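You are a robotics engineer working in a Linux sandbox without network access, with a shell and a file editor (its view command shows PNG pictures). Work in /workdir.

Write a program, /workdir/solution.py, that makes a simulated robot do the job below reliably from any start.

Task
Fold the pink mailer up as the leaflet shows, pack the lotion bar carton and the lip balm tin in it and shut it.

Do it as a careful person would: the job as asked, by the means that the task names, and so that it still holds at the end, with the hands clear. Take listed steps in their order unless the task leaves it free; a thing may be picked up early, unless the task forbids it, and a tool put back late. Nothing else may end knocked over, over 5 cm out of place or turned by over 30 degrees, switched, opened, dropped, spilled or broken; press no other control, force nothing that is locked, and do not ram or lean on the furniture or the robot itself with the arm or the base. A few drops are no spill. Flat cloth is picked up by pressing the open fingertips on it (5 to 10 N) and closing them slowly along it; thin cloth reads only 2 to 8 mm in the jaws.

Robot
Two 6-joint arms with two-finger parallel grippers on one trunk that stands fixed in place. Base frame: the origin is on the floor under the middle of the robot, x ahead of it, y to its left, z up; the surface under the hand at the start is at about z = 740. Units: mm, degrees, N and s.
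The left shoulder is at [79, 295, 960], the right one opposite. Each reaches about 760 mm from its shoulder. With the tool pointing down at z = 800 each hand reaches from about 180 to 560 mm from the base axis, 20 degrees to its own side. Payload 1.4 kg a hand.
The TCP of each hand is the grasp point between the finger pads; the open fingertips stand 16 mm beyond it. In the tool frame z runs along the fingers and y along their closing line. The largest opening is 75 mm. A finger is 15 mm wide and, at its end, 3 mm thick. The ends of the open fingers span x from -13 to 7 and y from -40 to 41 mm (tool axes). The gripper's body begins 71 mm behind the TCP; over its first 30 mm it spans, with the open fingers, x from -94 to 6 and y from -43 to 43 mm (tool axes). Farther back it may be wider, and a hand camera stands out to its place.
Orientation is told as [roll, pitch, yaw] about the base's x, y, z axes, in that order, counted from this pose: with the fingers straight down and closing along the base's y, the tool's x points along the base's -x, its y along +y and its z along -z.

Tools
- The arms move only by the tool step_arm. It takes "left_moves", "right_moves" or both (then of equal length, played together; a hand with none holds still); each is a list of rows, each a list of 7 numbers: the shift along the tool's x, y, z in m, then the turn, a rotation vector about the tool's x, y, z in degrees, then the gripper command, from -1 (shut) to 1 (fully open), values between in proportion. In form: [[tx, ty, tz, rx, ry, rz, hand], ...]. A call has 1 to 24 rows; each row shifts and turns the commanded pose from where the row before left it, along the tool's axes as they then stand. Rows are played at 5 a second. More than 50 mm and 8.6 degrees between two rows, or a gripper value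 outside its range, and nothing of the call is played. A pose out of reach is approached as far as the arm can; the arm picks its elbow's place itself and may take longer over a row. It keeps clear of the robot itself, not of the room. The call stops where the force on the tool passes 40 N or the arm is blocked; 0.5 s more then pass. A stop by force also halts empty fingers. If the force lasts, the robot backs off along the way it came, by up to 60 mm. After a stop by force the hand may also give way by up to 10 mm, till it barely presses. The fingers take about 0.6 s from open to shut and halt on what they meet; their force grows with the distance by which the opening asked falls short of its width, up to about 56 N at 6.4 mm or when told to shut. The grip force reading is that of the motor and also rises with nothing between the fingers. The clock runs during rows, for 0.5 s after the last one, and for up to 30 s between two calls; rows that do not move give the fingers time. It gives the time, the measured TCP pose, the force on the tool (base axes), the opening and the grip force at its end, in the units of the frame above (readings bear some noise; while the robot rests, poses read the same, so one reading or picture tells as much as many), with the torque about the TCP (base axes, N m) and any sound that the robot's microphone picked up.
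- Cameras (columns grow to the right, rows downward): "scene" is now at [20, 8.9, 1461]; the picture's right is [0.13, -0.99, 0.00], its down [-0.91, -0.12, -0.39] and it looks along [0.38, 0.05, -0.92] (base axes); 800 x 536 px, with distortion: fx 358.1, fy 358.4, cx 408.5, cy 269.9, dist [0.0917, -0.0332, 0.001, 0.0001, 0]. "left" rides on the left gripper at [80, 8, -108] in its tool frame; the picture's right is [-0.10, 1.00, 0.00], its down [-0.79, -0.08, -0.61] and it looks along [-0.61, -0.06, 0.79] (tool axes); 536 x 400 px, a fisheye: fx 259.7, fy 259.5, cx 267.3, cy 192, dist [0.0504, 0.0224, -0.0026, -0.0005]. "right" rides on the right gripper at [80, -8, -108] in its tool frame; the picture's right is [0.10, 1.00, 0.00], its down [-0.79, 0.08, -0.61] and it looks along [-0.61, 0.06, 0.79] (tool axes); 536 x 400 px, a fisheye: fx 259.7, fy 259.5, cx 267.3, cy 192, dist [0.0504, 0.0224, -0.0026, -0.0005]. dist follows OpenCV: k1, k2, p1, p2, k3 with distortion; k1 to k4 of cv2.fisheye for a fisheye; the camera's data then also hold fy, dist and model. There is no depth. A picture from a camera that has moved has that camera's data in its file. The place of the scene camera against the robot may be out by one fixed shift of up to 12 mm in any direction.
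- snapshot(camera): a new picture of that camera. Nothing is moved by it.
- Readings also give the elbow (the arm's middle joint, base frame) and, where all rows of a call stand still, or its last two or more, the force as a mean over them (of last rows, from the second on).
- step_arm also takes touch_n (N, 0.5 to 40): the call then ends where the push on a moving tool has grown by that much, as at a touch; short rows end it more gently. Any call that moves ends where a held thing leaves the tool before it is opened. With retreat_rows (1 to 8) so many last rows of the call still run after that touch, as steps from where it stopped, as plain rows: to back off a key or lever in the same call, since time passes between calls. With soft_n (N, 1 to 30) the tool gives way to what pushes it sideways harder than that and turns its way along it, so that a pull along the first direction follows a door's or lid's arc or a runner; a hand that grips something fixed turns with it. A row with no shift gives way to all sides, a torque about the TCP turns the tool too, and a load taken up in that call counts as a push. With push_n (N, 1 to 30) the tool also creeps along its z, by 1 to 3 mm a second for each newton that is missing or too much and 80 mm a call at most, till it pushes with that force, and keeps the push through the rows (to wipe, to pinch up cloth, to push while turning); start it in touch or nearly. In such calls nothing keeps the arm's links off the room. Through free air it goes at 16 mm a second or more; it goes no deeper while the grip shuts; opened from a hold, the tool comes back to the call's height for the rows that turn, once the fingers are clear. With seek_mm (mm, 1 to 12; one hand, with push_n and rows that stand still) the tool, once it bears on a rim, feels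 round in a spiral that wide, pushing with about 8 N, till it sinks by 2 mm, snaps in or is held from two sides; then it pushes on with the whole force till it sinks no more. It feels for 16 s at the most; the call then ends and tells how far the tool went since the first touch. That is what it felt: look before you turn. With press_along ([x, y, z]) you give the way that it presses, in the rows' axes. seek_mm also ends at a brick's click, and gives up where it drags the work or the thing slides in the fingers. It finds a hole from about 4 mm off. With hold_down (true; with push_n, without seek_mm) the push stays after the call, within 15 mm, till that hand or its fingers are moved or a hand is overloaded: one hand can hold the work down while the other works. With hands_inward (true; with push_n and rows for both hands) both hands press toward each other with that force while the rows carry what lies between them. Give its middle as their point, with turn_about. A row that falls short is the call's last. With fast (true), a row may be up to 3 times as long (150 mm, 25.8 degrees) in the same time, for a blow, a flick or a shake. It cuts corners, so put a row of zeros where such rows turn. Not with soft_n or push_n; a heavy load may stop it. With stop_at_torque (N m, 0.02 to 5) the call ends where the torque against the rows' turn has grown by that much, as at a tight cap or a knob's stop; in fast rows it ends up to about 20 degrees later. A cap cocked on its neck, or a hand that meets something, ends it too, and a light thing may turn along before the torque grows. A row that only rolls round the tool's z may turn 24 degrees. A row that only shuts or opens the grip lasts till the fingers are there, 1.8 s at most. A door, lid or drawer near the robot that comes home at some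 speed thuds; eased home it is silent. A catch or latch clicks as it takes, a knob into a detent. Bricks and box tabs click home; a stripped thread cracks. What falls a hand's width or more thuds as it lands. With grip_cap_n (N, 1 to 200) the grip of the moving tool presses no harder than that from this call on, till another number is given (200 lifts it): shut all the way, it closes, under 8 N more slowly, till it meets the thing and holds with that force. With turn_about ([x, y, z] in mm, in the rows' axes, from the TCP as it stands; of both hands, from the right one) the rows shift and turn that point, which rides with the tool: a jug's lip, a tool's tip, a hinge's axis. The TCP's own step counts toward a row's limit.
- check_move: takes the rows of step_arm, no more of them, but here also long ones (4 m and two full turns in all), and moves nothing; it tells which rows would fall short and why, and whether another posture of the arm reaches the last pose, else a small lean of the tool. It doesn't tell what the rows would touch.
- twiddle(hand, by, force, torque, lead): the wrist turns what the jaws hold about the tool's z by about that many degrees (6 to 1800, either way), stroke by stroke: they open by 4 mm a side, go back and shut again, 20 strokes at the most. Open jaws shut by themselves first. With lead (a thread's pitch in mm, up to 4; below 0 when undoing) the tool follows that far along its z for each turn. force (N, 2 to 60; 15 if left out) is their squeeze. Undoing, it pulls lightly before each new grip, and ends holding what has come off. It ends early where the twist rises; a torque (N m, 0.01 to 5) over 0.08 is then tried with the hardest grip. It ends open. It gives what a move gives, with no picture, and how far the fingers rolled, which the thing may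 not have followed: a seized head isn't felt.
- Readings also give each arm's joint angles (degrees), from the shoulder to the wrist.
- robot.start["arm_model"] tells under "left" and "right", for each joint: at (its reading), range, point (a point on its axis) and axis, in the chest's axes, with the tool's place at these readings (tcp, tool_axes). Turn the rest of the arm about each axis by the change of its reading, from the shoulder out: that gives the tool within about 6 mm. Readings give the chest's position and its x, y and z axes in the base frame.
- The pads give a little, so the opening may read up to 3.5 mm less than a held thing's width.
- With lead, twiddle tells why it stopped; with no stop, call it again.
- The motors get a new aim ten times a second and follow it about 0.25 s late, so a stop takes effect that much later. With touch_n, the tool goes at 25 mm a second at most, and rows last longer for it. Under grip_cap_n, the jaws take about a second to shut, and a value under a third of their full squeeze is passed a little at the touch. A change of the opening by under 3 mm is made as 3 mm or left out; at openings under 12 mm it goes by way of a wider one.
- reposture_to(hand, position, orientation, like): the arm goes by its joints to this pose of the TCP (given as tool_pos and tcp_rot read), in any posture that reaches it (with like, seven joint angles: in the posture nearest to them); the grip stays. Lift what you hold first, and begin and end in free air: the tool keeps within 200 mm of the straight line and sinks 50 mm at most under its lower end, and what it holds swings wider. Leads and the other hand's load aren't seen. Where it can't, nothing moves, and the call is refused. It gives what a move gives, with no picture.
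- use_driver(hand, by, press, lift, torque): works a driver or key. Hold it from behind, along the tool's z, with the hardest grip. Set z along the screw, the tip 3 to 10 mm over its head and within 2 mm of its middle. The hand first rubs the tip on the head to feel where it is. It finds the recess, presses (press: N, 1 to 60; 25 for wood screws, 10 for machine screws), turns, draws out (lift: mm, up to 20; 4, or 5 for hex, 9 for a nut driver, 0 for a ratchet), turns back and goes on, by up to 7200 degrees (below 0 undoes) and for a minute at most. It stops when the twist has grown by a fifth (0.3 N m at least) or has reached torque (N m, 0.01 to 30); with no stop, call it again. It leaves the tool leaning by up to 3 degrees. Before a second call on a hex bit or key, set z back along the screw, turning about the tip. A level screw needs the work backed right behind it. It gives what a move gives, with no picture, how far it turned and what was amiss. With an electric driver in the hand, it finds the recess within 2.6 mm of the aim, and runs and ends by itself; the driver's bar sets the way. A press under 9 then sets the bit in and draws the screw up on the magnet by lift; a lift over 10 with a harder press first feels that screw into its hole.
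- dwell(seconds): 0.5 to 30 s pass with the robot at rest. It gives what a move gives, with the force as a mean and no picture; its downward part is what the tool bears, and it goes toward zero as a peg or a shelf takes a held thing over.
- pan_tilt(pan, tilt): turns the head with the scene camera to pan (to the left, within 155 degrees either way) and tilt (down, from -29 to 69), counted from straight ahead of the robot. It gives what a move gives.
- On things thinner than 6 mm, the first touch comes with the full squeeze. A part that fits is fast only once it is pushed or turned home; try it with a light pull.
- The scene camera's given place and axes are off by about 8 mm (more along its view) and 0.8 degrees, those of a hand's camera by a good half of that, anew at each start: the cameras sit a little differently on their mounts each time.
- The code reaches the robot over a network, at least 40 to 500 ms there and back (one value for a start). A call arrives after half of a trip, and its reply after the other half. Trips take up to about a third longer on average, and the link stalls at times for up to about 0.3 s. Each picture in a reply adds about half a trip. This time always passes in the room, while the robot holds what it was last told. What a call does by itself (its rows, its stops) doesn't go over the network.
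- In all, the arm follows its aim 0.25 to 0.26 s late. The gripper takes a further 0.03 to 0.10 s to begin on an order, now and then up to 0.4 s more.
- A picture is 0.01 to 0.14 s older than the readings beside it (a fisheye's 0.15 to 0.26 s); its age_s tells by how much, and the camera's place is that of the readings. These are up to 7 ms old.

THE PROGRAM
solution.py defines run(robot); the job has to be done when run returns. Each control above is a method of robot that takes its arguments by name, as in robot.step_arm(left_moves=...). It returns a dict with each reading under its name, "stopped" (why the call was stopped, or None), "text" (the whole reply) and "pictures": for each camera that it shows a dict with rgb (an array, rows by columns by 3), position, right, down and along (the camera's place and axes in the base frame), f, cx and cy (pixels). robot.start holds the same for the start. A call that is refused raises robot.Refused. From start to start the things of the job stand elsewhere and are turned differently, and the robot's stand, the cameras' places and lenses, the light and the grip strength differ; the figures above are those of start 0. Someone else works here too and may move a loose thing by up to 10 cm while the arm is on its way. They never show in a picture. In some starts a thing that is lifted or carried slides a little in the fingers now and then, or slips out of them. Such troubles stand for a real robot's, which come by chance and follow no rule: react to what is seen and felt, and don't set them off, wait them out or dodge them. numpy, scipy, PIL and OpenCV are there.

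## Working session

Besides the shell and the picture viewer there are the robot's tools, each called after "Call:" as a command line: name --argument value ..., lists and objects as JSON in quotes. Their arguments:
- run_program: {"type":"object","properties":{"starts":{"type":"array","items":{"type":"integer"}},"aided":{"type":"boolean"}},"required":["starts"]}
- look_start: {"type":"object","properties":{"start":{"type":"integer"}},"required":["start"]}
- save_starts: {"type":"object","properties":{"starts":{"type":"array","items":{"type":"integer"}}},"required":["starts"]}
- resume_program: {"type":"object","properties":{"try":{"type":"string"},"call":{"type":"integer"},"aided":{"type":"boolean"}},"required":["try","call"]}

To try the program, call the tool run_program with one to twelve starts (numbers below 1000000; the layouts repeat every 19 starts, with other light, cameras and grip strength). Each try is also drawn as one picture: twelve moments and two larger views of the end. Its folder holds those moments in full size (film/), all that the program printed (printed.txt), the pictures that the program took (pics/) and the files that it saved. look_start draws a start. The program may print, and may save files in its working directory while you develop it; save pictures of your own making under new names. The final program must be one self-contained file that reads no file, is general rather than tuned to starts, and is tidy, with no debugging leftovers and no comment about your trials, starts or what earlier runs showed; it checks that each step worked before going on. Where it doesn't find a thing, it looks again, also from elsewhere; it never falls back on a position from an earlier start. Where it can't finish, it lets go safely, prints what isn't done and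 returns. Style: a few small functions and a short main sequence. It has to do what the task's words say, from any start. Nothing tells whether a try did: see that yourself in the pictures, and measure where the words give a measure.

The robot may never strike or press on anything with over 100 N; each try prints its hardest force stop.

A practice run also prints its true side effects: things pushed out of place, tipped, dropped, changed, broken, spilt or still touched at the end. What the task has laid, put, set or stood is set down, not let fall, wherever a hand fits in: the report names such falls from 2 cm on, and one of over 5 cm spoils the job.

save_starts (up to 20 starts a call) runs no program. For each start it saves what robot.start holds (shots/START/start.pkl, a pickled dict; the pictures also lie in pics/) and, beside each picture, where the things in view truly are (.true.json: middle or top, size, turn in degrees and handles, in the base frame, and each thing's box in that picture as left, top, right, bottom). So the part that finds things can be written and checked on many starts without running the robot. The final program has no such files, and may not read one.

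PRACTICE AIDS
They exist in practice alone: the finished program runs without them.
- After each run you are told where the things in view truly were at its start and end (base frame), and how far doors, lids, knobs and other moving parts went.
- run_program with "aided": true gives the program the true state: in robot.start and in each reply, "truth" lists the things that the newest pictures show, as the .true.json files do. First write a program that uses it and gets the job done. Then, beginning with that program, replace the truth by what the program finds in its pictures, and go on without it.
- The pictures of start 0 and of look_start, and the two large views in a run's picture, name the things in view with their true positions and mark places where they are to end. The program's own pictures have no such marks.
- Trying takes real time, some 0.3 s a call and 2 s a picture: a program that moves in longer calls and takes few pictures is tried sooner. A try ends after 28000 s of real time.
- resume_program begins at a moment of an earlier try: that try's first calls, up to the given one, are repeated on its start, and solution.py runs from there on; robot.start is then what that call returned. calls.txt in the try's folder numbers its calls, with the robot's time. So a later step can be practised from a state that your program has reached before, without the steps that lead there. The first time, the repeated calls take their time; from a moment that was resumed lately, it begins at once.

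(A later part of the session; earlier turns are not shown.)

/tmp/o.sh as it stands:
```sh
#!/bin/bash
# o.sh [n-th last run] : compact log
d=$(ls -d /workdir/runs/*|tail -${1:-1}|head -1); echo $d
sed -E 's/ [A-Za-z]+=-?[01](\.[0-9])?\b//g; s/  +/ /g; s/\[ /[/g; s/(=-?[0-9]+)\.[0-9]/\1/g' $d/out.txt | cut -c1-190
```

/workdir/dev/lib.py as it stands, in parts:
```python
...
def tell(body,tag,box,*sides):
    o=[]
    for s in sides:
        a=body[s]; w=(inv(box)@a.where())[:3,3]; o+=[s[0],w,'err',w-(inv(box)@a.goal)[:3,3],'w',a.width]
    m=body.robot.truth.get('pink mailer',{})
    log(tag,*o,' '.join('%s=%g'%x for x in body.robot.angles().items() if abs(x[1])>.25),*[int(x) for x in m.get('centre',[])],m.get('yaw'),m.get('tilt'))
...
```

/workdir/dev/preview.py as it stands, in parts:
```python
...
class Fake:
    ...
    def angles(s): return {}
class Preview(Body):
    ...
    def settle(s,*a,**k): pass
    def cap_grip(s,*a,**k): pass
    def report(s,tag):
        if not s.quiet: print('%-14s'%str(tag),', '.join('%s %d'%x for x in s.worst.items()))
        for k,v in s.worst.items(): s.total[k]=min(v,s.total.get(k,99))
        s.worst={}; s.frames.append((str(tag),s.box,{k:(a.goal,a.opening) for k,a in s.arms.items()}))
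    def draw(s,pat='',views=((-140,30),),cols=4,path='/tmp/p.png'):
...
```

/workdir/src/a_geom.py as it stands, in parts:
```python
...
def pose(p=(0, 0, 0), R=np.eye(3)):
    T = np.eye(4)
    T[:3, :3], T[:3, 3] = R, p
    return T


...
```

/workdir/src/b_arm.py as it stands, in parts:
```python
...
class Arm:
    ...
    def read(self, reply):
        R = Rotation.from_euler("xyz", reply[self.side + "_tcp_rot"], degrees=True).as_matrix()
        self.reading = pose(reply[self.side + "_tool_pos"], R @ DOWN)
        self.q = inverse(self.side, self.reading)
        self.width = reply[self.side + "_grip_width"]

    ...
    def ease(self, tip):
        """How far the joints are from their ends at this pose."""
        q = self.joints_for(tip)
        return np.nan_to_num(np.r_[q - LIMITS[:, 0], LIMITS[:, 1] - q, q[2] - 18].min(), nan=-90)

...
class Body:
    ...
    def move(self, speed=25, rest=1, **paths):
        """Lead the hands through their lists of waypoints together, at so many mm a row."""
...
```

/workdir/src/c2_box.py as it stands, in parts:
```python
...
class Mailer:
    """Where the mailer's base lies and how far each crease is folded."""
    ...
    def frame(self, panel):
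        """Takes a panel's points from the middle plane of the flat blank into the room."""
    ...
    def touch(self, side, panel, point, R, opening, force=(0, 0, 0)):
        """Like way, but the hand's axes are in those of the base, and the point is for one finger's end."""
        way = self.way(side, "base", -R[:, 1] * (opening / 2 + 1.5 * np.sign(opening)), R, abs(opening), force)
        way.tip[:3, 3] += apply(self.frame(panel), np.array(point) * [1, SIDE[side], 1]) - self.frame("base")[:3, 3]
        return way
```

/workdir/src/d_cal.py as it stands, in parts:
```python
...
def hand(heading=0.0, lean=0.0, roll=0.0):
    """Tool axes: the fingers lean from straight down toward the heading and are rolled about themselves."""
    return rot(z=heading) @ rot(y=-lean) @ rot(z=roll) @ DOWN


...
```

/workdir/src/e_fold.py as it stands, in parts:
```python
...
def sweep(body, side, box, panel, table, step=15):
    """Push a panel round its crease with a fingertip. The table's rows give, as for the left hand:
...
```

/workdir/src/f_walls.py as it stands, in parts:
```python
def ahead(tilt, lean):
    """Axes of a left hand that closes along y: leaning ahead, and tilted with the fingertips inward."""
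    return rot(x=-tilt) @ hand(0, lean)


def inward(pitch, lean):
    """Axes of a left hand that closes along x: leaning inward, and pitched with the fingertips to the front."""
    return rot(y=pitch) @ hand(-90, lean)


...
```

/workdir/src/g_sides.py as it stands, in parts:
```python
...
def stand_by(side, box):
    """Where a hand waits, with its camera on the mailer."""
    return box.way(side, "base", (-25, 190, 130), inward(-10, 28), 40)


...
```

```bash
cd /workdir; cat dev/lib.py dev/preview.py dev/state.py dev/sheet.py
```

```text
"""dev loader: all of src plus helpers"""
import glob,pickle,sys,os,time
for _f in sorted(glob.glob('/workdir/src/*.py')): exec(compile(open(_f).read(),_f,'exec'))
np.set_printoptions(precision=1,suppress=True,linewidth=170)
_out=[None]
def log(*a):
    a=[round(float(x),2) if isinstance(x,(float,np.floating)) else x for x in a]
    print(*a,file=_out[0] or sys.stdout,flush=True)
SHORT={'front wall':'F','back wall':'B','lid':'lid','tuck flap':'tuck'}
for _s in SIDE:
    for _a,_b in (('front ear','fe'),('back ear','be'),('outer wall','o'),('wall top','t'),('inner wall','i'),('lid wing','w')): SHORT[_s+' '+_a]=_s[0].upper()+_b
class Spy:
    """records calls, truth and pictures"""
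    def __init__(s,robot,n=0):
        s.r=robot; s.start=robot.start; s.Refused=robot.Refused; s.n=n; s.truth={}; s.seen=set(); s.note(robot.start); s.k=0
    def note(s,r):
        if 'truth' in r:
            s.seen=set()
            for t in r['truth']:
                n=t['name'].replace('pink mailer ',''); n=SHORT.get(n,n); s.truth[n]=t; s.seen.add(n)
    def __getattr__(s,name):
        def call(**k):
            s.n+=1; r=getattr(s.r,name)(**k); s.note(r)
            for l in r['text'].splitlines():
                if any(w in l for w in ('sound','click','thud','heard','short','reach')): log('  TEXT',l)
            return r
        return call
    def angles(s): return {n:round(s.truth[n]['now'],1) for n in SHORT.values() if n in s.seen}
def begin(robot,state=None):
    _out[0]=open('out.txt','w')
    if state is None:
        spy=Spy(robot); body=Body(spy); return body,None
    n,d,extra=pickle.load(open(glob.glob('/workdir/runs/'+state.replace('/','*/')+'.pkl')[0],'rb'))
    body=Body.__new__(Body); body.__dict__.update(d); body.robot=Spy(robot,n)
    for a in body.arms.values(): a.force=np.r_[a.force,np.zeros(6)][:6]
    return body,extra
def mark(body,name,extra=None):
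    d={k:v for k,v in body.__dict__.items() if k!='robot'}
    pickle.dump((body.robot.n,d,extra),open(name+'.pkl','wb')); log('MARK',name,'call',body.robot.n,'t',body.reply['time'])
def shot(body,tag,cams=('scene',),box=None):
    A={}
    for c in cams:
        v=body.look(c); body.robot.k+=1; A.update(body.robot.angles())
        pickle.dump((v.data,v.camera,box,{n:body.robot.truth[n] for n in body.robot.seen},{s:(body[s].where(),body[s].width,body[s].q) for s in SIDE}),open('v%03d_%s_%s.pkl'%(body.robot.k,tag,c),'wb'))
    m=body.robot.truth.get('pink mailer',{})
    log(tag,' '.join('%s=%g'%x for x in A.items() if abs(x[1])>.25),m.get('centre'),m.get('yaw'),m.get('tilt'))
def tell(body,tag,box,*sides):
    o=[]
    for s in sides:
        a=body[s]; w=(inv(box)@a.where())[:3,3]; o+=[s[0],w,'err',w-(inv(box)@a.goal)[:3,3],'w',a.width]
    m=body.robot.truth.get('pink mailer',{})
    log(tag,*o,' '.join('%s=%g'%x for x in body.robot.angles().items() if abs(x[1])>.25),*[int(x) for x in m.get('centre',[])],m.get('yaw'),m.get('tilt'))
def low(p,R,w):
    """tip pose with the lower finger's end at p"""
    y=R[:,1]*-np.sign(R[2,1]); return pose(np.array(p,float)-y*(w/2+1.5),R)
def track_flat(body,side,blank):
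    view=body.look(side)
    for reach in (25,12,6,3):
        points, pixels, across = outline_edges(view, blank, reach)
        local = apply(inv(blank), points)
        fit = least_squares(lambda x: edge_misses(view, (apply(blank @ slide(x), local), pixels, across), None), np.zeros(3), loss="cauchy", f_scale=reach / 4)
        blank = blank @ slide(fit.x)
    return blank
def true_box(body):
    m=body.robot.truth['pink mailer']; return pose([*m['centre'][:2],740],rot(z=m['yaw']+90))
def est_force(a,M):
    """force that the tip puts on things, mailer frame"""
    q=a.q; here=apply(forward(a.side,q),TIP)
    L=np.array([apply(forward(a.side,q+d),TIP)-here for d in np.eye(6)*.1])/np.radians(100)
    fr=a.drag*a.usual_friction(q)
    t=(inverse(a.side,a.sent)-q+a.droop-fr*a.way)*a.STIFFNESS; w=1/(fr*a.STIFFNESS)
    return M[:3,:3].T@np.linalg.lstsq(L*w[:,None],t*w,rcond=None)[0]
LONG={'F':'front','B':'back','lid':'lid','tuck':'tuck'}
for _s in SIDE:
    for _a,_b in (('front ear','fe'),('back ear','be'),('outer','o'),('top','t'),('inner','i'),('wing','w')): LONG[_s[0].upper()+_b]=_s+' '+_a
def layouts():
    import json
    o=[]
    for k in range(19):
        T={t['name']:t for t in json.load(open(glob.glob(f'/workdir/shots/{k}/pics/*scene*.true.json')[0]))['things']}
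        m=T['pink mailer']; o.append((pose([*m['centre'][:2],740],rot(z=m['yaw']+90)),T))
    return o
def truth_place(T):
    """base pose in the true frame from truth pivots"""
    m=T['pink mailer']; P=[((0,0,1.5),m['centre'])]
    for n,p in (('F',(-51.6,0)),('B',(51.6,0)),('Lo',(0,88.4)),('Ro',(0,-88.4))):
        if n in T: P.append(((*p,1.5),T[n]['pivot']))
    a,b=map(np.array,zip(*P)); yaw=m['yaw']+90
    f=least_squares(lambda x:np.r_[(apply(pose([x[0],x[1],740],rot(z=x[2])),a)-b)[:,:2].ravel(),x[2]-yaw],[*m['centre'][:2],yaw]).x
    return pose([f[0],f[1],740],rot(z=f[2]))
def true_mailer(body):
    r=body.robot; T={n:r.truth[n] for n in r.seen}
    return Mailer(body.to_mine@truth_place(T if 'pink mailer' in T else r.truth)).bent({LONG[n]:t['now'] for n,t in r.truth.items() if n in LONG})
def link(body,M,start):
    import json
    T={SHORT.get(t['name'].replace('pink mailer ',''),t['name']):t for t in json.load(open(glob.glob(f'/workdir/shots/{start}/pics/*scene*.true.json')[0]))['things']}
    body.to_mine=M@inv(truth_place(T))
def fresh(robot):
    body,_=begin(robot)
    for side in SIDE: body.reposture(side,parked(side))
    M=locate_blank(body); body.to_mine=M@inv(truth_place(body.robot.truth))
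    shot(body,'flat',('scene',),M)
    for side in SIDE:
        shots=survey(body,side); pickle.dump((body[side],[(v.data,q,w) for v,q,w in shots],M),open('survey_%s.pkl'%side,'wb'))
        calibrate(body[side],shots,M)
    mark(body,'cal',M); return body,M
def quiet(f):
    def run(robot):
        try: f(robot)
        except Exception:
            import traceback; log(" | ".join(l.strip() for l in traceback.format_exc().splitlines()[-7:] if "~" not in l and "^^" not in l).replace("/workdir/src/","")[-330:].replace(" | lib","\nlib"))
    return run
def again(robot,name):
    """resume: finds the newest mark of that name that matches robot.start"""
    for f in sorted(glob.glob('/workdir/runs/*/%s.pkl'%name))[::-1]:
        r=pickle.load(open(f,'rb'))[1]['reply']
        if abs(r['time']-robot.start['time'])<1.5 and norm(np.r_[r['left_tool_pos'],r['right_tool_pos']]-np.r_[robot.start['left_tool_pos'],robot.start['right_tool_pos']])<12:
            return begin(robot,'/'.join(f[:-4].split('/')[-2:]))
    raise RuntimeError('no mark')
def see(body,box,tag,S,*cams):
    shot(body,tag,('scene',)+cams,box.place); t=true_mailer(body); box.place=t.place
    for k in ['front','back','lid']+[k for k in PANELS if 'ear' in k]: box.angles[k]=t.angles[k]
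    mark(body,tag,(box,S))
"""offline kinematic preview with clearance report"""
import sys; sys.path.insert(0,'/workdir/dev')
import lib, kin
from lib import *
from scipy.spatial import cKDTree
SEC=np.array([(16,-3,7,2.5),(0,-19,6.5,5),(-20,-43,6.5,12),(-45,-75,6.5,27),(-62,-94,6.5,30),(-71,-94,6.5,30)],float)
def _finger():
    P=[]
    for z in np.r_[np.arange(16,-20,-3.),np.arange(-20,-72,-5.)]:
        a,b,t=[np.interp(-z,-SEC[:,0],SEC[:,i]) for i in (1,2,3)]
        for x in np.linspace(a,b,int((b-a)/4)+2):
            tt=2.5+(t-2.5)*min(1,(x-a)/(b-a)*2+.3)
            P+=[(x,0,z),(x,tt,z)]
        P+=[(b,y,z) for y in np.arange(0,t,4)]
    return np.array(P)
def _box(lo,hi,d=5):
    g=np.stack(np.meshgrid(*[np.linspace(a,b,int((b-a)/d)+2) for a,b in zip(lo,hi)],indexing='ij'),-1).reshape(-1,3)
    return g[((abs(g-lo)<1e-6)|(abs(g-hi)<1e-6)).any(1)]
def _caps(a,b,r):
    a,b=np.array(a,float),np.array(b,float); d=unit(b-a); u=unit(np.cross(d,[.3,.5,.8])); v=np.cross(d,u); L=norm(b-a)
    return np.array([a+d*t+(u*np.cos(p)+v*np.sin(p))*np.sqrt(max(0,r*r-(t-np.clip(t,0,L))**2)) for t in np.arange(-r+2,L+r,10) for p in np.arange(0,6.28,.35)])
FING=_finger(); BODY=np.r_[_box([-94,-48,-101],[6,48,-71]),_caps([-44,0,-110],[-44,0,-166],33)]
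CAM=np.r_[_box([64,-8,-124],[96,24,-92]),_box([6,0,-108],[66,16,-95])]
def parts(side,T,w):
    s=SIDE[side]; f=FING+[0,max(w,3)/2,0]; f=np.r_[f,f*[1,-1,1]]
    o={'tip':apply(T,f[f[:,2]>-8]),'finger':apply(T,f[f[:,2]<=-8]),'body':apply(T,BODY),'cam':apply(T,CAM*[1,s,1])}
    q=inverse(side,T)
    if not np.isnan(q).any():
        a,b,c,wr=kin.fk(side,q,True)[1]; o['arm']=np.r_[_caps(c,wr,36),_caps(b,c,36)]
    return o
def panel_dist(box,name,P):
    L=apply(inv(box.frame(name)),P); o=np.array(PANELS[name][2],float)
    m=(abs(L[:,2])<40)&(L[:,:2]>o.min(0)-40).all(1)&(L[:,:2]<o.max(0)+40).all(1)
    if not m.any(): return 40
    L=L[m]; e=np.roll(o,-1,0)-o; r=L[:,None,:2]-o; t=np.clip((r*e).sum(-1)/(e*e).sum(-1),0,1); d=norm(r-t[...,None]*e,axis=-1).min(1)
    ins=(((o[:,1]>L[:,1:2])!=(np.roll(o,-1,0)[:,1]>L[:,1:2]))&(r[...,0]<e[:,0]*r[...,1]/(e[:,1]+1e-9))).sum(1)%2==1
    dist=np.where(ins,abs(L[:,2]),np.hypot(d,L[:,2]))-1.5
    cut=ins&(abs(L[:,2])<1.0)
    return -d[cut].max() if cut.any() else dist.min()
class Fake:
    Refused=Exception; n=0; k=0; truth={}; seen=set()
    def __init__(s): s.start=pickle.load(open('/workdir/shots/3/start.pkl','rb'))
    def angles(s): return {}
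class Preview(Body):
    def __init__(s):
        super().__init__(Fake()); s.box=None; s.worst={}; s.frames=[]; s.reply={'time':0}; s.quiet=False; s.total={}
        for side,a in s.arms.items():
            a.errors=a.errors*0; a.goal=parked(side)@pose(TIP); a.sent=parked(side); a.q=a.joints_for(a.goal); a.cmd=a.sent
            def row(tip,force,opening,trim=0,a=a):
                try: a.cmd=Arm.row(a,tip,force,opening,trim)
                except Failed: s.note(a.side[0]+' REACH',-99,0); a.goal,a.force,a.opening=tip,force,opening; return a.cmd
                if np.isnan(a.cmd).any(): a.way=np.zeros(6); a.cmd=tip@pose(-TIP)
                s.check(a); return a.cmd
            a.row=row; a.where=lambda a=a:a.goal
        PV[0]=s
    def note(s,k,v,lim):
        if v<lim: s.worst[k]=min(s.worst.get(k,99),v)
    def check(s,a):
        c=a.side[0]; o=s[OTHER[a.side]]; q=a.joints_for(a.goal); qc=q+a.give(q,a.force)
        for j in range(6): s.note('%s J%d'%(c,j+1),min(min(q[j],qc[j])-(LIMITS[j,0] if j!=2 else 20),LIMITS[j,1]-max(q[j],qc[j])),10)
        P=parts(a.side,a.goal@pose(-TIP),a.opening); C=np.concatenate(list(parts(a.side,a.cmd,a.opening).values())); A=np.concatenate(list(P.values()))
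        for k in ('finger','body','cam'): s.note(c+' '+k+'/table',P[k][:,2].min()-TABLE,30 if k=='cam' else 10)
        for tag,X in (('',A),('*',C)): s.note(c+' plate'+tag,np.hypot(np.maximum(X[:,0]-158,0),np.maximum(abs(X[:,2]-883)-10,0)).min(),35)
        for tag,X,T in (('',A,o.goal@pose(-TIP)),('*',C,o.cmd)):
            s.note('hands'+tag,cKDTree(X[::2]).query(np.concatenate(list(parts(o.side,T,o.opening).values()))[::2],distance_upper_bound=70)[0].min(),55)
        s.note('far',-A[A[:,2]<1000,0].max() if (A[:,2]<1000).any() else 0,-570)
        if s.box is not None:
            for arm in (a,o):
                PP=P if arm is a else parts(o.side,o.goal@pose(-TIP),o.opening)
                for k,X in PP.items():
                    for n in PANELS: s.note('%s %s/%s'%(arm.side[0],k,n),panel_dist(s.box,n,X),{'tip':-1,'finger':-.5}.get(k,8))
    def play(s,aims,**k):
        for side in aims[0]:
            a=s[side]; q=a.joints_for(a.goal); a.sent=a.cmd; a.width=max(a.opening,3)
            if not np.isnan(q).any(): a.q=q
    def settle(s,*a,**k): pass
    def cap_grip(s,*a,**k): pass
    def report(s,tag):
        if not s.quiet: print('%-14s'%str(tag),', '.join('%s %d'%x for x in s.worst.items()))
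        for k,v in s.worst.items(): s.total[k]=min(v,s.total.get(k,99))
        s.worst={}; s.frames.append((str(tag),s.box,{k:(a.goal,a.opening) for k,a in s.arms.items()}))
    def draw(s,pat='',views=((-140,30),),cols=4,path='/tmp/p.png'):
        import re; from scipy.spatial import ConvexHull
        o=[]
        for tag,box,hands in s.frames:
            if not re.search(pat,tag): continue
            for az,el in views:
                im=np.full((300,400,3),255,np.uint8); V=np.array([[-sin(az),cos(az),0],[cos(az)*sin(el),sin(az)*sin(el),-cos(el)],[cos(az)*cos(el),sin(az)*cos(el),sin(el)]]); c=box.place[:3,3]+[0,0,80]
                P=[];C=[]
                for n,(_,_,ol) in PANELS.items():
                    ol=np.array(ol,float); m=np.zeros((600,600),np.uint8); cv2.fillPoly(m,[np.int32(ol+300)],1); cv2.polylines(m,[np.int32(ol+300)],True,2); y,x=np.nonzero(m)
                    F=box.frame(n); P.append(apply(F,np.c_[x-300,y-300,0*x])); C.append(np.where(m[y,x][:,None]==2,[90,0,0],np.array([255,170,190])*(.65+.35*abs(F[:3,2]@[.3,.5,.81]))))
                for side,(T,w) in hands.items():
                    for k,X in parts(side,T@pose(-TIP),w).items():
                        for d in ((0,0),(1.2,0),(0,1.2),(1.2,1.2)): P.append(X+V[0]*d[0]+V[1]*d[1]); C.append(np.tile({'tip':[255,0,0],'finger':[0,0,0],'body':[90,90,160],'cam':[0,150,0],'arm':[170,170,170]}[k],(len(X),1)))
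                P=(np.concatenate(P)-c)@V.T; C=np.concatenate(C); i=np.argsort(P[:,2]); u=np.int32(P[i,:2]*.8+[200,150]); m=(u>=0).all(1)&(u<[400,300]).all(1); im[u[m,1],u[m,0]]=C[i][m]
                cv2.putText(im,tag,(3,14),0,.5,(0,0,255),1); o.append(im)
        while len(o)%cols: o.append(o[0]*0)
        cv2.imwrite(path,np.vstack([np.hstack(o[i:i+cols]) for i in range(0,len(o),cols)])[...,::-1])
PV=[None]
_way=Mailer.way
def way(self,*a,**k):
    w=_way(self,*a,**k); w.box=self.bent({}); return w
Mailer.way=way
_tow=Way.toward
def toward(self,other,t):
    b=getattr(other,'box',None); s=PV[0]
    if b is not None:
        if not hasattr(self,'box'): self.box=s.box or b
        a=self.box; s.box=Mailer(between(a.place,b.place,t),{k:a.angles[k]*(1-t)+b.angles[k]*t for k in a.angles})
    return _tow(self,other,t)
Way.toward=toward

def _tell(body,tag,*a):
    if not tag.startswith(' '): body.report(tag)
lib.tell=_tell; lib.shot=lambda *a,**k:None; lib.mark=lambda *a,**k:None
lib.see=lambda body,box,tag,*a:body.report(tag)
"""state.py FILEGLOB: clearance report and drawing of a saved moment"""
import sys; sys.path.insert(0,'/workdir/dev')
from preview import *
fs=sorted(glob.glob('/workdir/runs/'+sys.argv[1])); T={}
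for f in fs: data,cam,place,t,hands=pickle.load(open(f,'rb')); T.update(t)
box=Mailer(place).bent({LONG[n]:t['now'] for n,t in T.items() if n in LONG}); exec(sys.argv[2] if len(sys.argv)>2 else '')
b=Preview(); b.box=box
for s in SIDE: b[s].goal,b[s].opening=hands[s][:2]; b[s].cmd=b[s].goal@pose(-TIP)
b.check(b['left']); b.report('now'); b.draw(views=((180,0),(-90,0),(180,89),(90,0)),cols=4)
"""sheet.py RUN [pattern] [cols]: contact sheet of saved views"""
import sys; sys.path.insert(0,'/workdir/dev')
from lib import *
import re
d=glob.glob('/workdir/runs/%s*'%sys.argv[1])[0]; pat=sys.argv[2] if len(sys.argv)>2 else ''; cols=int(sys.argv[3]) if len(sys.argv)>3 else 4
o=[]; W,H=(400,300) if cols>3 else (536,400)
for f in sorted(glob.glob(d+'/v*.pkl')):
    if not re.search(pat,os.path.basename(f)): continue
    data,cam,box,*_=pickle.load(open(f,'rb')); im=data['rgb']
    if 'scene' in f:
        x,y=View(data,cam).project(apply(box,[20,0,40]) if box is not None else [400,0,780]).astype(int); im=im[max(0,y-90):y+90,x-120:x+120]
    im=cv2.resize(im,(W,H),interpolation=cv2.INTER_CUBIC); cv2.putText(im,os.path.basename(f)[1:-4],(3,14),0,.5,(0,0,255),1); o.append(im)
while len(o)%cols: o.append(o[0]*0)
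cv2.imwrite('/tmp/a.png',np.vstack([np.hstack(o[i:i+cols]) for i in range(0,len(o),cols)])[...,::-1])
```

```bash
cd /workdir; ls runs/068_start7; /tmp/o.sh; python3 dev/sheet.py 068 'leftwall' 3; tail -3 runs/068_start7/calls.txt | cut -c1-200; python3 - <<'E'
import pickle,glob
for f in sorted(glob.glob('/workdir/runs/068_start7/v*leftwall*scene*')):
    d,c,p,t,h=pickle.load(open(f,'rb'))
    for k,v in t.items(): print(k,{a:b for a,b in v.items() if a not in('name','box')})
E
```

```text
calls.txt
film
film.png
leftheld.pkl
leftrolled.pkl
leftwall.pkl
out.txt
pics
printed.txt
rightwall.pkl
solution.py
v001_go_scene.pkl
v002_rightwall_scene.pkl
v003_rightwall_right.pkl
v004_rightwall_left.pkl
v005_leftheld_scene.pkl
v006_leftheld_left.pkl
v007_leftrolled_scene.pkl
v008_leftrolled_left.pkl
v009_leftrolled_right.pkl
v010_leftwall_scene.pkl
v011_leftwall_left.pkl
v012_leftwall_right.pkl
/workdir/runs/068_start7
go F=87 B=87 lid=-14 Lfe=85 Lbe=89 Rfe=89 Ro=88 Rt=98 Ri=57 [441.0, 6.0, 741.0] -90.0 0
low r [21.8 -76.5 24.4] err [-2.2 8.5 1.9] w 36.0 F=87 B=87 lid=-14 Lfe=85 Lbe=89 Rfe=89 Ro=88 Rt=97 Ri=52 441 6 741 -90.0 0
pinch 24 r [23.6 -79.9 24.7] err [-0.4 5.1 4.2] w 23.2 F=87 B=87 lid=-14 Lfe=85 Lbe=89 Rfe=89 Ro=89 Rt=97 Ri=64 441 6 741 -90.0 0
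pinch 17 r [23.4 -81.5 25.6] err [1.4 3.5 0.1] w 17.7 F=87 B=87 lid=-14 Lfe=85 Lbe=89 Rfe=89 Ro=89 Rt=79 Ri=89 441 6 741 -90.0 0
pinch 12 r [22.8 -84.9 27.6] err [2.8 0.1 -1.9] w 13.3 F=88 B=87 lid=-14 Lfe=85 Lbe=89 Rfe=89 Ro=89 Rt=71 Ri=102 441 6 743 -90.0 1
 STOP stopped in row 4 (right hand): the held thing left the tool; the commanded pose is now the measured one
pinch 9 r [22.4 -85.9 27.1] err [0.4 -0.9 -2.4] w 9.3 F=88 B=87 lid=-14 Lfe=85 Lbe=89 Rfe=89 Ro=89 Rt=71 Ri=108 441 5 743 -90.0 1
 TEXT heard: click
drag 0 r [27.3 -85.4 14.2] err [2.3 -0.4 2.7] w 9.0 F=87 B=88 lid=-14 Lfe=85 Lbe=89 Rfe=89 Ro=90 Rt=85 Ri=95 442 6 741 -90.0 0
locked r [4.1 -83.7 86.4] err [4.1 1.3 -0.1] w 39.7 F=87 B=88 lid=-14 Lfe=85 Lbe=89 Rfe=89 Ro=89 Rt=86 Ri=93 442 6 742 -90.0 0
rightwall lid=-15 Lfe=82 Lbe=89 Rfe=89 Ro=89 Rt=86 Ri=93 F=88 [441.0, 6.0, 741.0] -90.0 0
MARK rightwall call 217 t 419.1
F held r [-51.6 -59.3 29.3] err [1.5 -1.3 -0.2] w 2.2 F=88 B=88 lid=-15 Lfe=82 Rfe=89 Ro=89 Rt=86 Ri=93 441 5 743 -90.0 1
leftheld F=88 B=88 lid=-15 Lfe=82 Rfe=89 Ro=89 Rt=86 Ri=93 Lbe=89 [441.0, 5.0, 743.0] -90.0 1
MARK leftheld call 225 t 430.1
lifted r [-53.4 -64.8 31.8] err [-0.4 -2.9 -3.2] w 2.2 F=88 B=88 lid=-15 Lfe=82 Lbe=89 Ro=89 Rt=86 Ri=93 441 1 752 -91.0 6
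under l [-8.2 200.6 21.2] err [-4.2 0.4 -0.3] w 0.0 F=88 B=88 lid=-15 Lfe=82 Lbe=89 Ro=89 Rt=86 Ri=93 440 1 752 -91.0 6
lowered l [-7.5 199.8 20.7] err [-3.5 -0.4 -0.8] w 0.0 r [-51. -61.2 29.4] err [2.1 -3.2 -0.1] w 2.2 F=88 B=88 lid=-15 Lfe=82 Lbe=89 Lo=10 Lt=5 Li=4 Ro=89 Rt=86 Ri=93 442 3 743 -91.0 1
roll ((50, 8, 3), 42, 45, 0, 1) l [-5.8 155.9 85.9] err [-1.8 2.6 -3.9] w 0.0 F=88 B=88 lid=-15 Lfe=84 Lbe=89 Lo=46 Lt=8 Li=7 Ro=89 Rt=86 Ri=93 442 3 743 -91.0 1
roll ((90, 55, 10), 25, 0, 50, 1.5) l [-1. 79.9 82.3] err [3. -7.5 3.6] w 49.9 F=87 B=88 lid=-15 Lfe=89 Lbe=89 Lo=90 Lt=55 Li=11 Ro=89 Rt=86 Ri=93 442 3 742 -91.0 0
roll ((90, 90, 15), 16, 0, 34, 5) l [-0.2 83.6 64.2] err [3.8 -0.5 4. ] w 35.6 F=87 B=88 lid=-15 Lfe=88 Lbe=89 Lo=82 Lt=92 Li=13 Ro=89 Rt=86 Ri=93 442 3 741 -91.0 0
roll ((90, 90, 65), 27, 0, 22, 3) l [0.4 83. 60.8] err [4.4 2.3 22. ] w 22.3 F=87 B=88 lid=-15 Lfe=88 Lbe=89 Lo=84 Lt=72 Li=56 Ro=89 Rt=86 Ri=93 442 3 741 -91.0 0
leftrolled F=87 B=88 lid=-15 Lfe=89 Lbe=89 Lo=89 Lt=98 Li=60 Ro=89 Rt=86 Ri=93 [442.0, 3.0, 742.0] -91.0 0
MARK leftrolled call 235 t 454.6
low l [22.3 78.6 23.7] err [-1.7 -6.4 1.2] w 36.6 F=87 B=88 lid=-15 Lfe=89 Lo=88 Lt=97 Li=55 Ro=89 Rt=86 Ri=93 442 3 742 -91.0 0
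pinch 24 l [23.9 80.1 24.1] err [-0.1 -4.9 3.6] w 22.9 F=87 B=88 lid=-15 Lfe=89 Lo=89 Lt=94 Li=67 Ro=89 Rt=86 Ri=93 442 3 741 -91.0 0
 STOP stopped in row 5 (left hand): the held thing left the tool; the commanded pose is now the measured one
pinch 17 l [23. 85.2 25.3] err [1. 0.2 -0.2] w 17.1 F=87 B=88 lid=-15 Lfe=89 Lo=89 Lt=71 Li=103 Ro=89 Rt=86 Ri=93 442 3 741 -91.0 0
pinch 12 l [21.3 84.8 28. ] err [1.3 -0.2 -1.5] w 14.3 F=88 B=88 lid=-15 Lfe=89 Lo=89 Lt=71 Li=103 Ro=89 Rt=86 Ri=93 442 3 742 -91.0 0
 STOP stopped in row 3 (left hand): the held thing left the tool; the commanded pose is now the measured one
pinch 9 l [22.1 85.9 28.1] err [0.1 0.9 -1.4] w 9.0 F=87 B=88 lid=-15 Lfe=89 Lo=90 Lt=69 Li=110 Ro=89 Rt=86 Ri=93 442 3 742 -91.0 0
drag 0 l [25.6 84.5 16.8] err [0.6 -0.5 5.3] w 9.0 F=87 B=88 lid=-15 Lfe=89 Lo=90 Lt=70 Li=110 Ro=89 Rt=86 Ri=93 442 3 741 -91.0 0
 TEXT heard: click
drag 3 l [27.4 84.6 14.6] err [2.4 -0.4 3.1] w 9.6 F=87 B=88 lid=-15 Lfe=89 Lo=89 Lt=80 Li=99 Ro=89 Rt=86 Ri=93 442 2 741 -91.0 0
locked l [7.9 82.8 86. ] err [7.9 -2.2 -0.5] w 40.0 F=88 B=89 lid=-15 Lfe=89 Lo=89 Lt=81 Li=98 Ro=89 Rt=86 Ri=93 442 3 742 -91.0 1
leftwall F=89 lid=-16 Lfe=89 Lo=89 Lt=81 Li=98 Ro=89 Rt=86 Ri=93 Rfe=89 [441.0, 0.0, 741.0] -90.0 0
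MARK leftwall call 252 t 483.5
250 483.6 s snapshot
251 484.0 s snapshot
252 484.2 s snapshot
inside {'top': [445.0, 0.0, 743.0], 'size': [132.0, 76.0], 'yaw': -90.0}
tuck {'centre': [530.0, -1.0, 924.0], 'handles': [[536.0, -1.0, 942.0]], 'moves': 'turns', 'axis': [-0.01, -1.0, 0.0], 'pivot': [522.0, -1.0, 898.0], 'now': -0.0, 'shut_open': [90.0, 0.0]}
Rw {'centre': [507.0, -100.0, 851.0], 'handles': [[509.0, -122.0, 860.0]], 'moves': 'turns', 'axis': [-0.29, 0.0, -0.96], 'pivot': [507.0, -78.0, 849.0], 'now': 1.3, 'shut_open': [90.0, 0.0]}
Ro {'centre': [441.0, -89.0, 772.0], 'moves': 'turns', 'axis': [-1.0, 0.01, 0.0], 'pivot': [441.0, -89.0, 741.0], 'now': 89.5, 'shut_open': [90.0, 0.0]}
Ri {'centre': [441.0, -82.0, 773.0], 'handles': [[441.0, -81.0, 751.0]], 'moves': 'turns', 'axis': [-1.0, 0.01, 0.0], 'pivot': [441.0, -82.0, 803.0], 'now': 93.0, 'shut_open': [90.0, 0.0]}
lotion bar carton {'centre': [564.0, 212.0, 749.0], 'size': [78.0, 48.0, 19.0], 'yaw': -99.0, 'tilt': 0, 'foot_top_z': [740.0, 759.0]}
Lo {'centre': [442.0, 88.0, 772.0], 'moves': 'turns', 'axis': [1.0, -0.01, 0.0], 'pivot': [442.0, 88.0, 741.0], 'now': 89.6, 'shut_open': [90.0, 0.0]}
Lt {'centre': [442.0, 85.0, 803.0], 'moves': 'turns', 'axis': [1.0, -0.01, 0.0], 'pivot': [442.0, 89.0, 803.0], 'now': 81.0, 'shut_open': [90.0, 0.0]}
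Li {'centre': [442.0, 81.0, 774.0], 'handles': [[442.0, 81.0, 752.0]], 'moves': 'turns', 'axis': [1.0, -0.01, 0.0], 'pivot': [442.0, 82.0, 804.0], 'now': 98.2, 'shut_open': [90.0, 0.0]}
Lw {'centre': [509.0, 99.0, 850.0], 'handles': [[512.0, 120.0, 860.0]], 'moves': 'turns', 'axis': [0.29, 0.0, 0.96], 'pivot': [508.0, 76.0, 849.0], 'now': -0.0, 'shut_open': [90.0, 0.0]}
lip balm tin {'centre': [575.0, -368.0, 748.0], 'size': [47.0, 47.0, 17.0], 'yaw': -84.0, 'tilt': 0, 'foot_top_z': [740.0, 757.0]}
Lfe {'centre': [413.0, 85.0, 771.0], 'handles': [[430.0, 85.0, 767.0]], 'moves': 'turns', 'axis': [0.02, 0.0, -1.0], 'pivot': [390.0, 85.0, 773.0], 'now': 89.4, 'shut_open': [90.0, 0.0]}
pink mailer {'centre': [441.0, 0.0, 741.0], 'size': [176.0, 103.0, 3.0], 'yaw': -90.0, 'tilt': 0, 'foot_top_z': [740.0, 743.0]}
lid {'centre': [508.0, -1.0, 850.0], 'moves': 'turns', 'axis': [-0.01, -1.0, 0.0], 'pivot': [494.0, -1.0, 802.0], 'now': -16.0, 'shut_open': [90.0, 0.0]}
F {'centre': [389.0, 0.0, 772.0], 'moves': 'turns', 'axis': [0.01, 1.0, 0.0], 'pivot': [390.0, 0.0, 741.0], 'now': 89.1, 'shut_open': [90.0, 0.0]}
Rt {'centre': [441.0, -85.0, 803.0], 'moves': 'turns', 'axis': [-1.0, 0.01, 0.0], 'pivot': [441.0, -89.0, 803.0], 'now': 86.3, 'shut_open': [90.0, 0.0]}
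```

View /tmp/a.png

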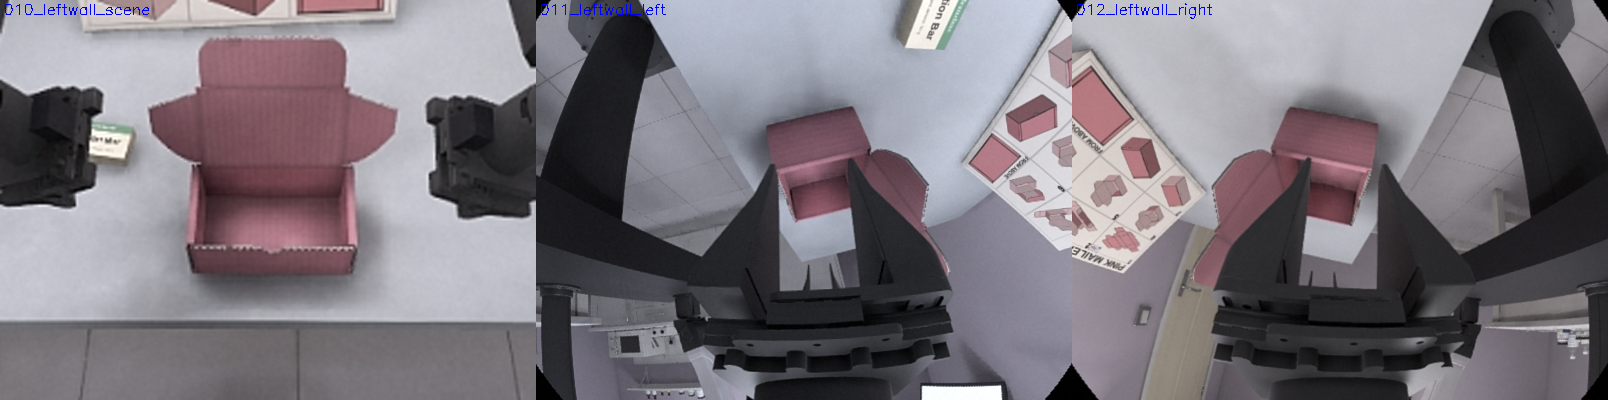

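```bash
cd /workdir; cat > src/h_pack.py <<'E'


# ---------------------------------------------------------------- packing

def pack(body, side, box, item, width):
    """Take an item that lies at this pose by its sides and set it down in its half of the box."""
    arm = body[side]
    grip = pose([0, 0, 6], hand(0, 26))
    if side == "right":
        item = pose(item[:3, 3])
    item = max((item, item @ pose(R=rot(z=180))), key=lambda T: arm.ease(T @ grip))
    inside = box.place @ pose([6, 30 * SIDE[side], 3])

    def at(place, height, opening=0):
        way = Way(pose([0, 0, height]) @ place @ grip, opening)
        way.box = box  # DEV
        return way
    body.move(**{side: [at(pose(item[:3, 3]), 120, 75), at(item, 80, 75), at(item, 25, 75)]})
    body.move(**{side: at(item, 0, 75)}, speed=8)
    body.settle(side, within=1.2)
    body.cap_grip(side, 9)
    body.move(**{side: at(item, 0)}, rest=6)
    tell(body, "gripped", item, side)  # DEV
    beside = inside @ pose([-10, 150 * SIDE[side], 0])
    body.move(**{side: [at(item, 20), at(pose(item[:3, 3]), 25), at(beside, 30), at(beside, 80), at(inside, 80)]}, speed=15)
    tell(body, "over", box.place, side)  # DEV
    body.settle(side)
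    body.move(**{side: at(inside, 8)}, speed=8)
    body.settle(side)
    body.move(**{side: at(inside, -2)}, speed=3)
    tell(body, "down", box.place, side)  # DEV
    body.move(**{side: at(inside, 0, width + 7)}, rest=2)
    body.cap_grip(side, 200)
    body.move(**{side: [at(inside, 80, width + 7), stand_by(side, box)]}, speed=15, rest=0)
    tell(body, "out", box.place, side)  # DEV
E
cat > src/i_lid.py <<'E'


# ---------------------------------------------------------------- the lid

def at_lid(side, box, y, front, opening, press=0):
    """The waypoint of a hand that comes at the upright lid from the side, by the place of its front finger."""
    return box.way(side, "lid", (155, y, front - opening / 2), ahead(90, -15), opening, (0, 0, -press))


def grip_lid(body, side, box):
    """Hold the upright lid across its flat wing, and press the box on the table with it."""
    body.move(**{side: [at_lid(side, box, y, 20, 40) for y in (165, 50)]}, speed=20)
    body.settle(side, within=1)
    body.move(**{side: at_lid(side, box, 50, 0, 0)}, rest=3)
    body.move(**{side: at_lid(side, box, 50, 0, 0, 10)})
    tell(body, "lid held", box.frame("lid"), side)  # DEV


def leave_lid(body, side, box):
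    path = [at_lid(side, box, *row) for row in ((50, 0, 0), (52, 30, 36), (75, 42, 50), (130, 42, 50))]
    body.move(**{side: path + [stand_by(side, box)]}, speed=15, rest=0)


TUCK_SWEEP = [(angle, 6, (x, 0, -3), inward(pitch, 40), 0)
              for angle, x, pitch in ((0, 256, -10), (45, 254, -10), (90, 252, -15), (130, 252, -30))]


def fold_tuck(body, side, box):
    R = TUCK_SWEEP[0][3]
    body.move(**{side: [box.touch(side, "tuck", point, R, 0) for point in ((290, 130, 0), (290, 0, -22), (256, 0, -22))]}, rest=0)
    tell(body, "behind tuck", box.frame("lid"), side)  # DEV
    sweep(body, side, box, "tuck", TUCK_SWEEP)
    tell(body, "tuck in", box.frame("lid"), side)  # DEV
    back = [box.bent({"tuck": a}).touch(side, "tuck", (252, y, -3), R, 0) for a, y in ((100, 0), (70, 0), (40, 0), (40, 150))]
    body.move(**{side: back}, speed=15, rest=0)
    box.angles["tuck"] = 72


def fold_wing(body, side, box):
    """Push a wing round with the front finger, get the other one behind the lid, and squeeze."""
    def at(angle, radius, opening):
        bent = box.bent({side + " wing": max(angle, 0)})
        return at_lid(side, bent, 77 + radius * cos(angle), radius * sin(angle), opening)
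    body.move(**{side: [at(-8, 90, 6), at(-16, 42, 6)]}, speed=20, rest=0)
    tell(body, "behind wing", box.frame("lid"), side)  # DEV
    for angle, radius, opening in ((0, 40, 6), (25, 39, 22), (50, 39, 40), (75, 39, 48), (100, 39, 48), (120, 39, 42), (135, 39, 33)):
        body.move(**{side: at(angle, radius, opening)}, speed=6)
        tell(body, "wing %d" % angle, box.frame("lid"), side)  # DEV
    body.move(**{side: [at(160, 29, 12), at(180, 27, 0)]}, speed=4, rest=3)
    box.angles[side + " wing"] = 178
    body.move(**{side: at_lid(side, box, 50, 0, 0, 10)})
    tell(body, "squeezed", box.frame("lid"), side)  # DEV
E
cat > /tmp/t.py <<'E'
import sys; sys.path.insert(0,'/workdir/dev')
from preview import *
b=Preview(); A={'front':89,'back':89,'lid':-15}
for s in SIDE: A.update({s+' front ear':90,s+' back ear':90,s+' outer':90,s+' top':88,s+' inner':92})
box=Mailer(pose([441,0,740])).bent(A); b.box=box
b.move(left=stand_by('left',box),right=stand_by('right',box)); b.report('start')
pack(b,'left',box,pose([564,212,740],rot(z=-99)),48)
pack(b,'right',box,pose([575,-368,740]),47)
S,O='right','left'
grip_lid(b,O,box); fold_tuck(b,S,box); fold_wing(b,S,box)
b.move(**{O:[at_lid(O,box,50,0,0),at_lid(O,box,50,10,20),at_lid(O,box,165,10,20)]})
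fold_wing(b,O,box)
b.draw('down|tuck|wing 135|squee',views=((180,10),(-90,0)),cols=4)
E
python3 /tmp/t.py
```

```text
start          
gripped        far -637, l J4 5
over           far -631
down           
out            l finger/left top -3, l finger/left inner -5
gripped        far -625
over           far -625
down           
out            r finger/right top -2, r finger/right inner -5
lid held       l REACH -99, l J4 9, far -591, l body/left wing 0
behind tuck    l body/left wing 0, far -579, r REACH -99, r J3 3
tuck in        far -570, l body/left wing 0, r finger/tuck -1, r tip/tuck -20, l finger/tuck -1
behind wing    r tip/tuck -21, l finger/tuck -1, l body/left wing 0, far -608, r J4 3, r REACH -99
wing 0         far -593, r tip/right wing -13, l body/left wing 0
wing 25        far -584, r tip/right wing -14, l body/left wing 0
wing 50        far -577, r tip/right wing -14, l body/left wing 0
wing 75        far -574, r tip/right wing -14, l body/left wing 0
wing 100       far -571, r tip/right wing -15, l body/left wing 0
wing 120       far -573, r tip/right wing -15, l body/left wing 0
wing 135       far -574, r tip/right wing -15, l body/left wing 0
squeezed       far -585, r tip/right wing -25, l body/left wing 0
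behind wing    far -608, l body/left wing 0, r tip/right wing -25, l REACH -99, l J4 3
wing 0         far -593, l tip/left wing -13, r tip/right wing -25
wing 25        far -584, l tip/left wing -14, r tip/right wing -25
wing 50        far -577, l tip/left wing -14, r tip/right wing -25
wing 75        far -574, l tip/left wing -14, r tip/right wing -25
wing 100       far -571, l tip/left wing -15, r tip/right wing -25
wing 120       far -573, l tip/left wing -15, r tip/right wing -25
wing 135       far -574, l tip/left wing -15, r tip/right wing -25
squeezed       far -585, l tip/left wing -25, r tip/right wing -25
```

View /tmp/p.png

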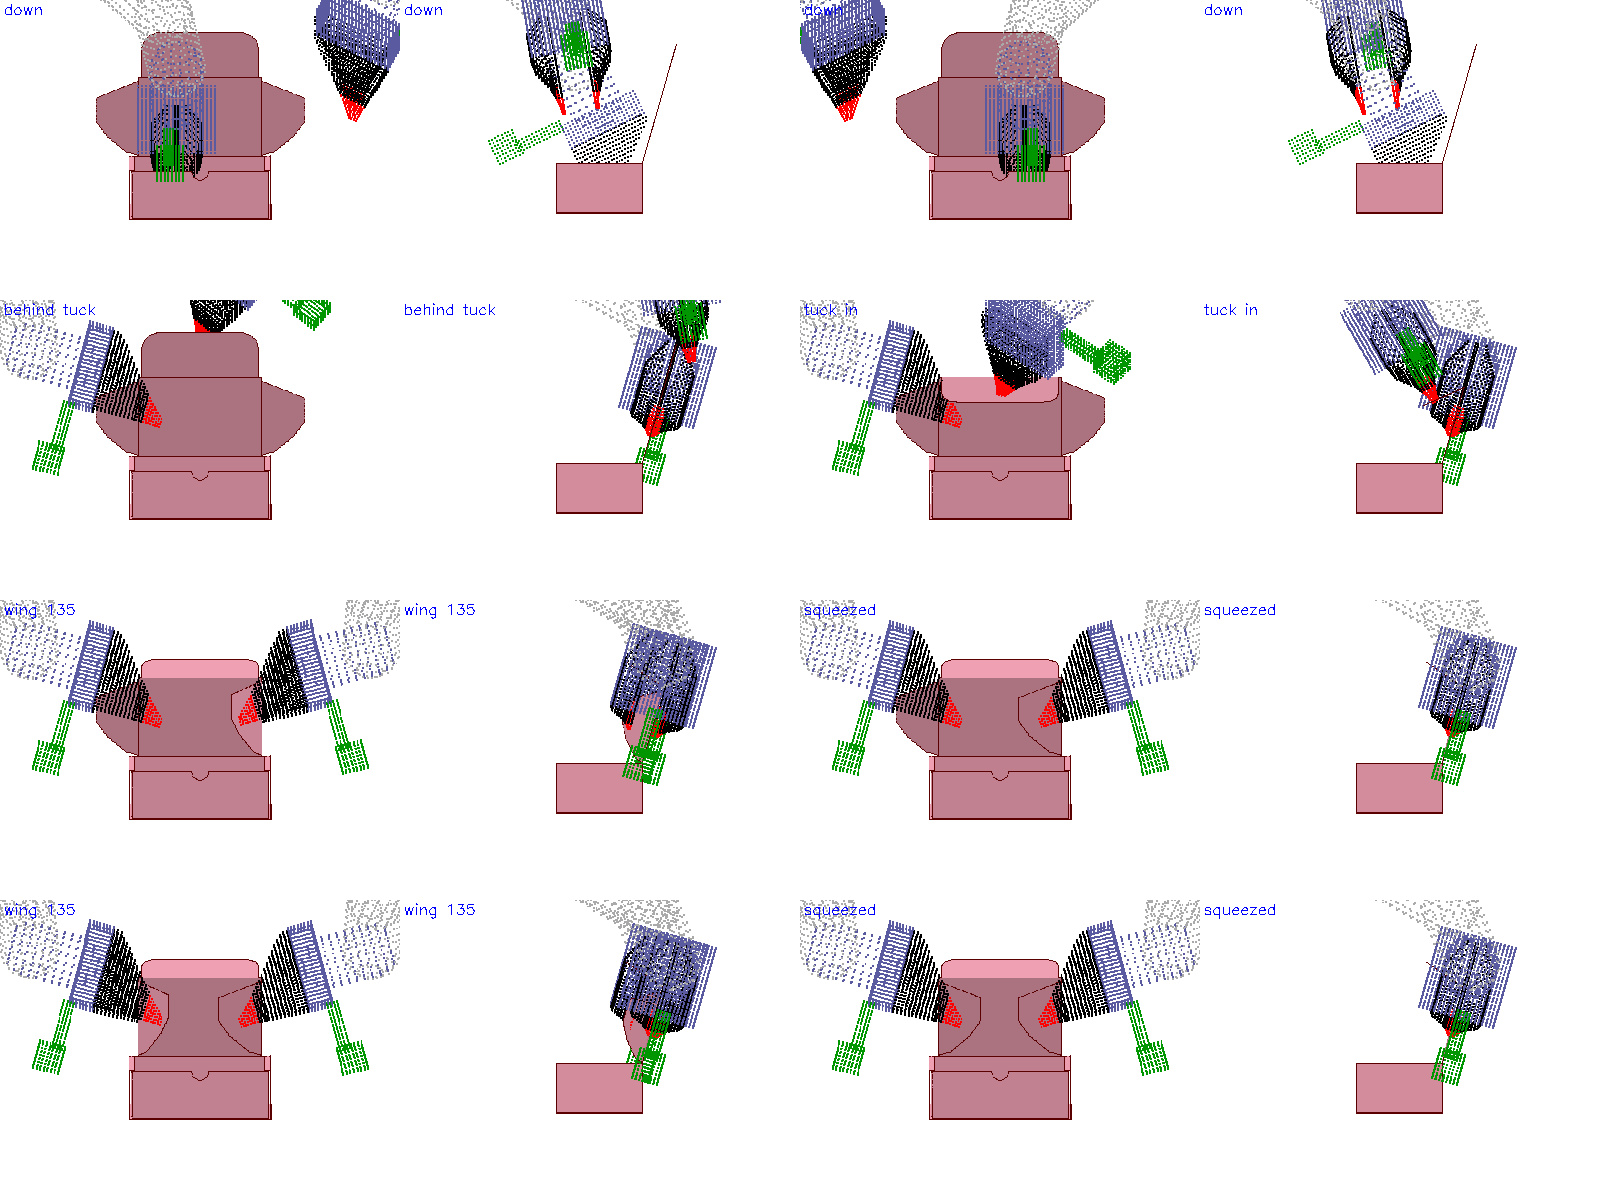

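```bash
cd /workdir; python3 - <<'E'
import re
s=open('src/i_lid.py').read()
s=s.replace('''    return box.way(side, "lid", (155, y, front - opening / 2), ahead(90, -15), opening, (0, 0, -press))''','''    R = rot(x=max(0, y - 70) / 5) @ ahead(90, -16)
    return box.way(side, "lid", (155, y, front - opening / 2), R, opening, (0, 0, -press))''')
s=s.replace('''[at_lid(side, box, y, 20, 40) for y in (165, 50)]}, speed=20)
    body.settle(side, within=1)
''','''[at_lid(side, box, y, 20, 40) for y in (165, 110, 55)]}, speed=20)
    body.settle(side, within=1)
    box.angles["lid"] = -8
''')
s=s.replace('box, 50,','box, 55,').replace('((50, 0, 0), (52,','((55, 0, 0), (56,').replace('at(180, 27, 0)','at(180, 22, 0)').replace('at(160, 29, 12)','at(160, 26, 11)')
s=s.replace('''(x, 0, -3), inward(pitch, 40), 0)
              for angle, x, pitch in ((0, 256, -10), (45, 254, -10), (90, 252, -15), (130, 252, -30))]''','''(x, 15, -3), inward(pitch, lean), 0)
              for angle, x, pitch, lean in ((0, 256, -15, 62), (45, 254, -15, 55), (90, 252, -20, 45), (130, 252, -30, 40))]''')
s=s.replace('((290, 130, 0), (290, 0, -22), (256, 0, -22))','((256, 130, -25), (256, 80, -25), (256, 15, -25))').replace('((100, 0), (70, 0), (40, 0), (40, 150))','((100, 15), (70, 15), (40, 15), (40, 150))')
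s=s.replace('(252, y, -3), R, 0)','(252, y, -3), inward(-20, 45), 0)')
s=s.replace('max(angle, 0)','min(angle + 9, 178)')
open('src/i_lid.py','w').write(s)
s=open('src/h_pack.py').read()
s=s.replace('''    inside = box.place @ pose([6, 30 * SIDE[side], 3])''','''    inside = box.place @ pose([6, 29 * SIDE[side], 3])''')
open('src/h_pack.py','w').write(s)
E
sed -i 's/box,50/box,55/g' /tmp/t.py; python3 /tmp/t.py; sed 's/441,0,740/415,0,740/' /tmp/t.py > /tmp/t3.py; python3 /tmp/t3.py | grep -E 'J[1-6]|REACH|plate'
```

```text
start          
gripped        far -637, l J4 5
over           far -631
down           
out            l finger/left top -2
gripped        far -625
over           far -625
down           
out            r finger/right top -1
lid held       far -585, l body/left wing 4
behind tuck    l body/left wing 4, far -577, r finger/tuck -2
tuck in        far -571, l body/left wing 4, r finger/tuck -6, r tip/tuck -20
behind wing    r tip/tuck -21, l body/left wing 4, r finger/tuck -1, far -570, r tip/right wing -7
wing 0         r tip/right wing -5, l body/left wing 4
wing 25        l body/left wing 4
wing 50        l body/left wing 4
wing 75        l body/left wing 4
wing 100       l body/left wing 4
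wing 120       l body/left wing 4
wing 135       l body/left wing 4
squeezed       l body/left wing 4, r tip/right wing -23
behind wing    l body/left wing 4, r tip/right wing -23, far -570, l tip/left wing -7
wing 0         l tip/left wing -5, r tip/right wing -23
wing 25        r tip/right wing -23
wing 50        r tip/right wing -23
wing 75        r tip/right wing -23
wing 100       r tip/right wing -23
wing 120       r tip/right wing -23
wing 135       r tip/right wing -23
squeezed       r tip/right wing -23, l tip/left wing -23
gripped        far -637, l J4 5
```

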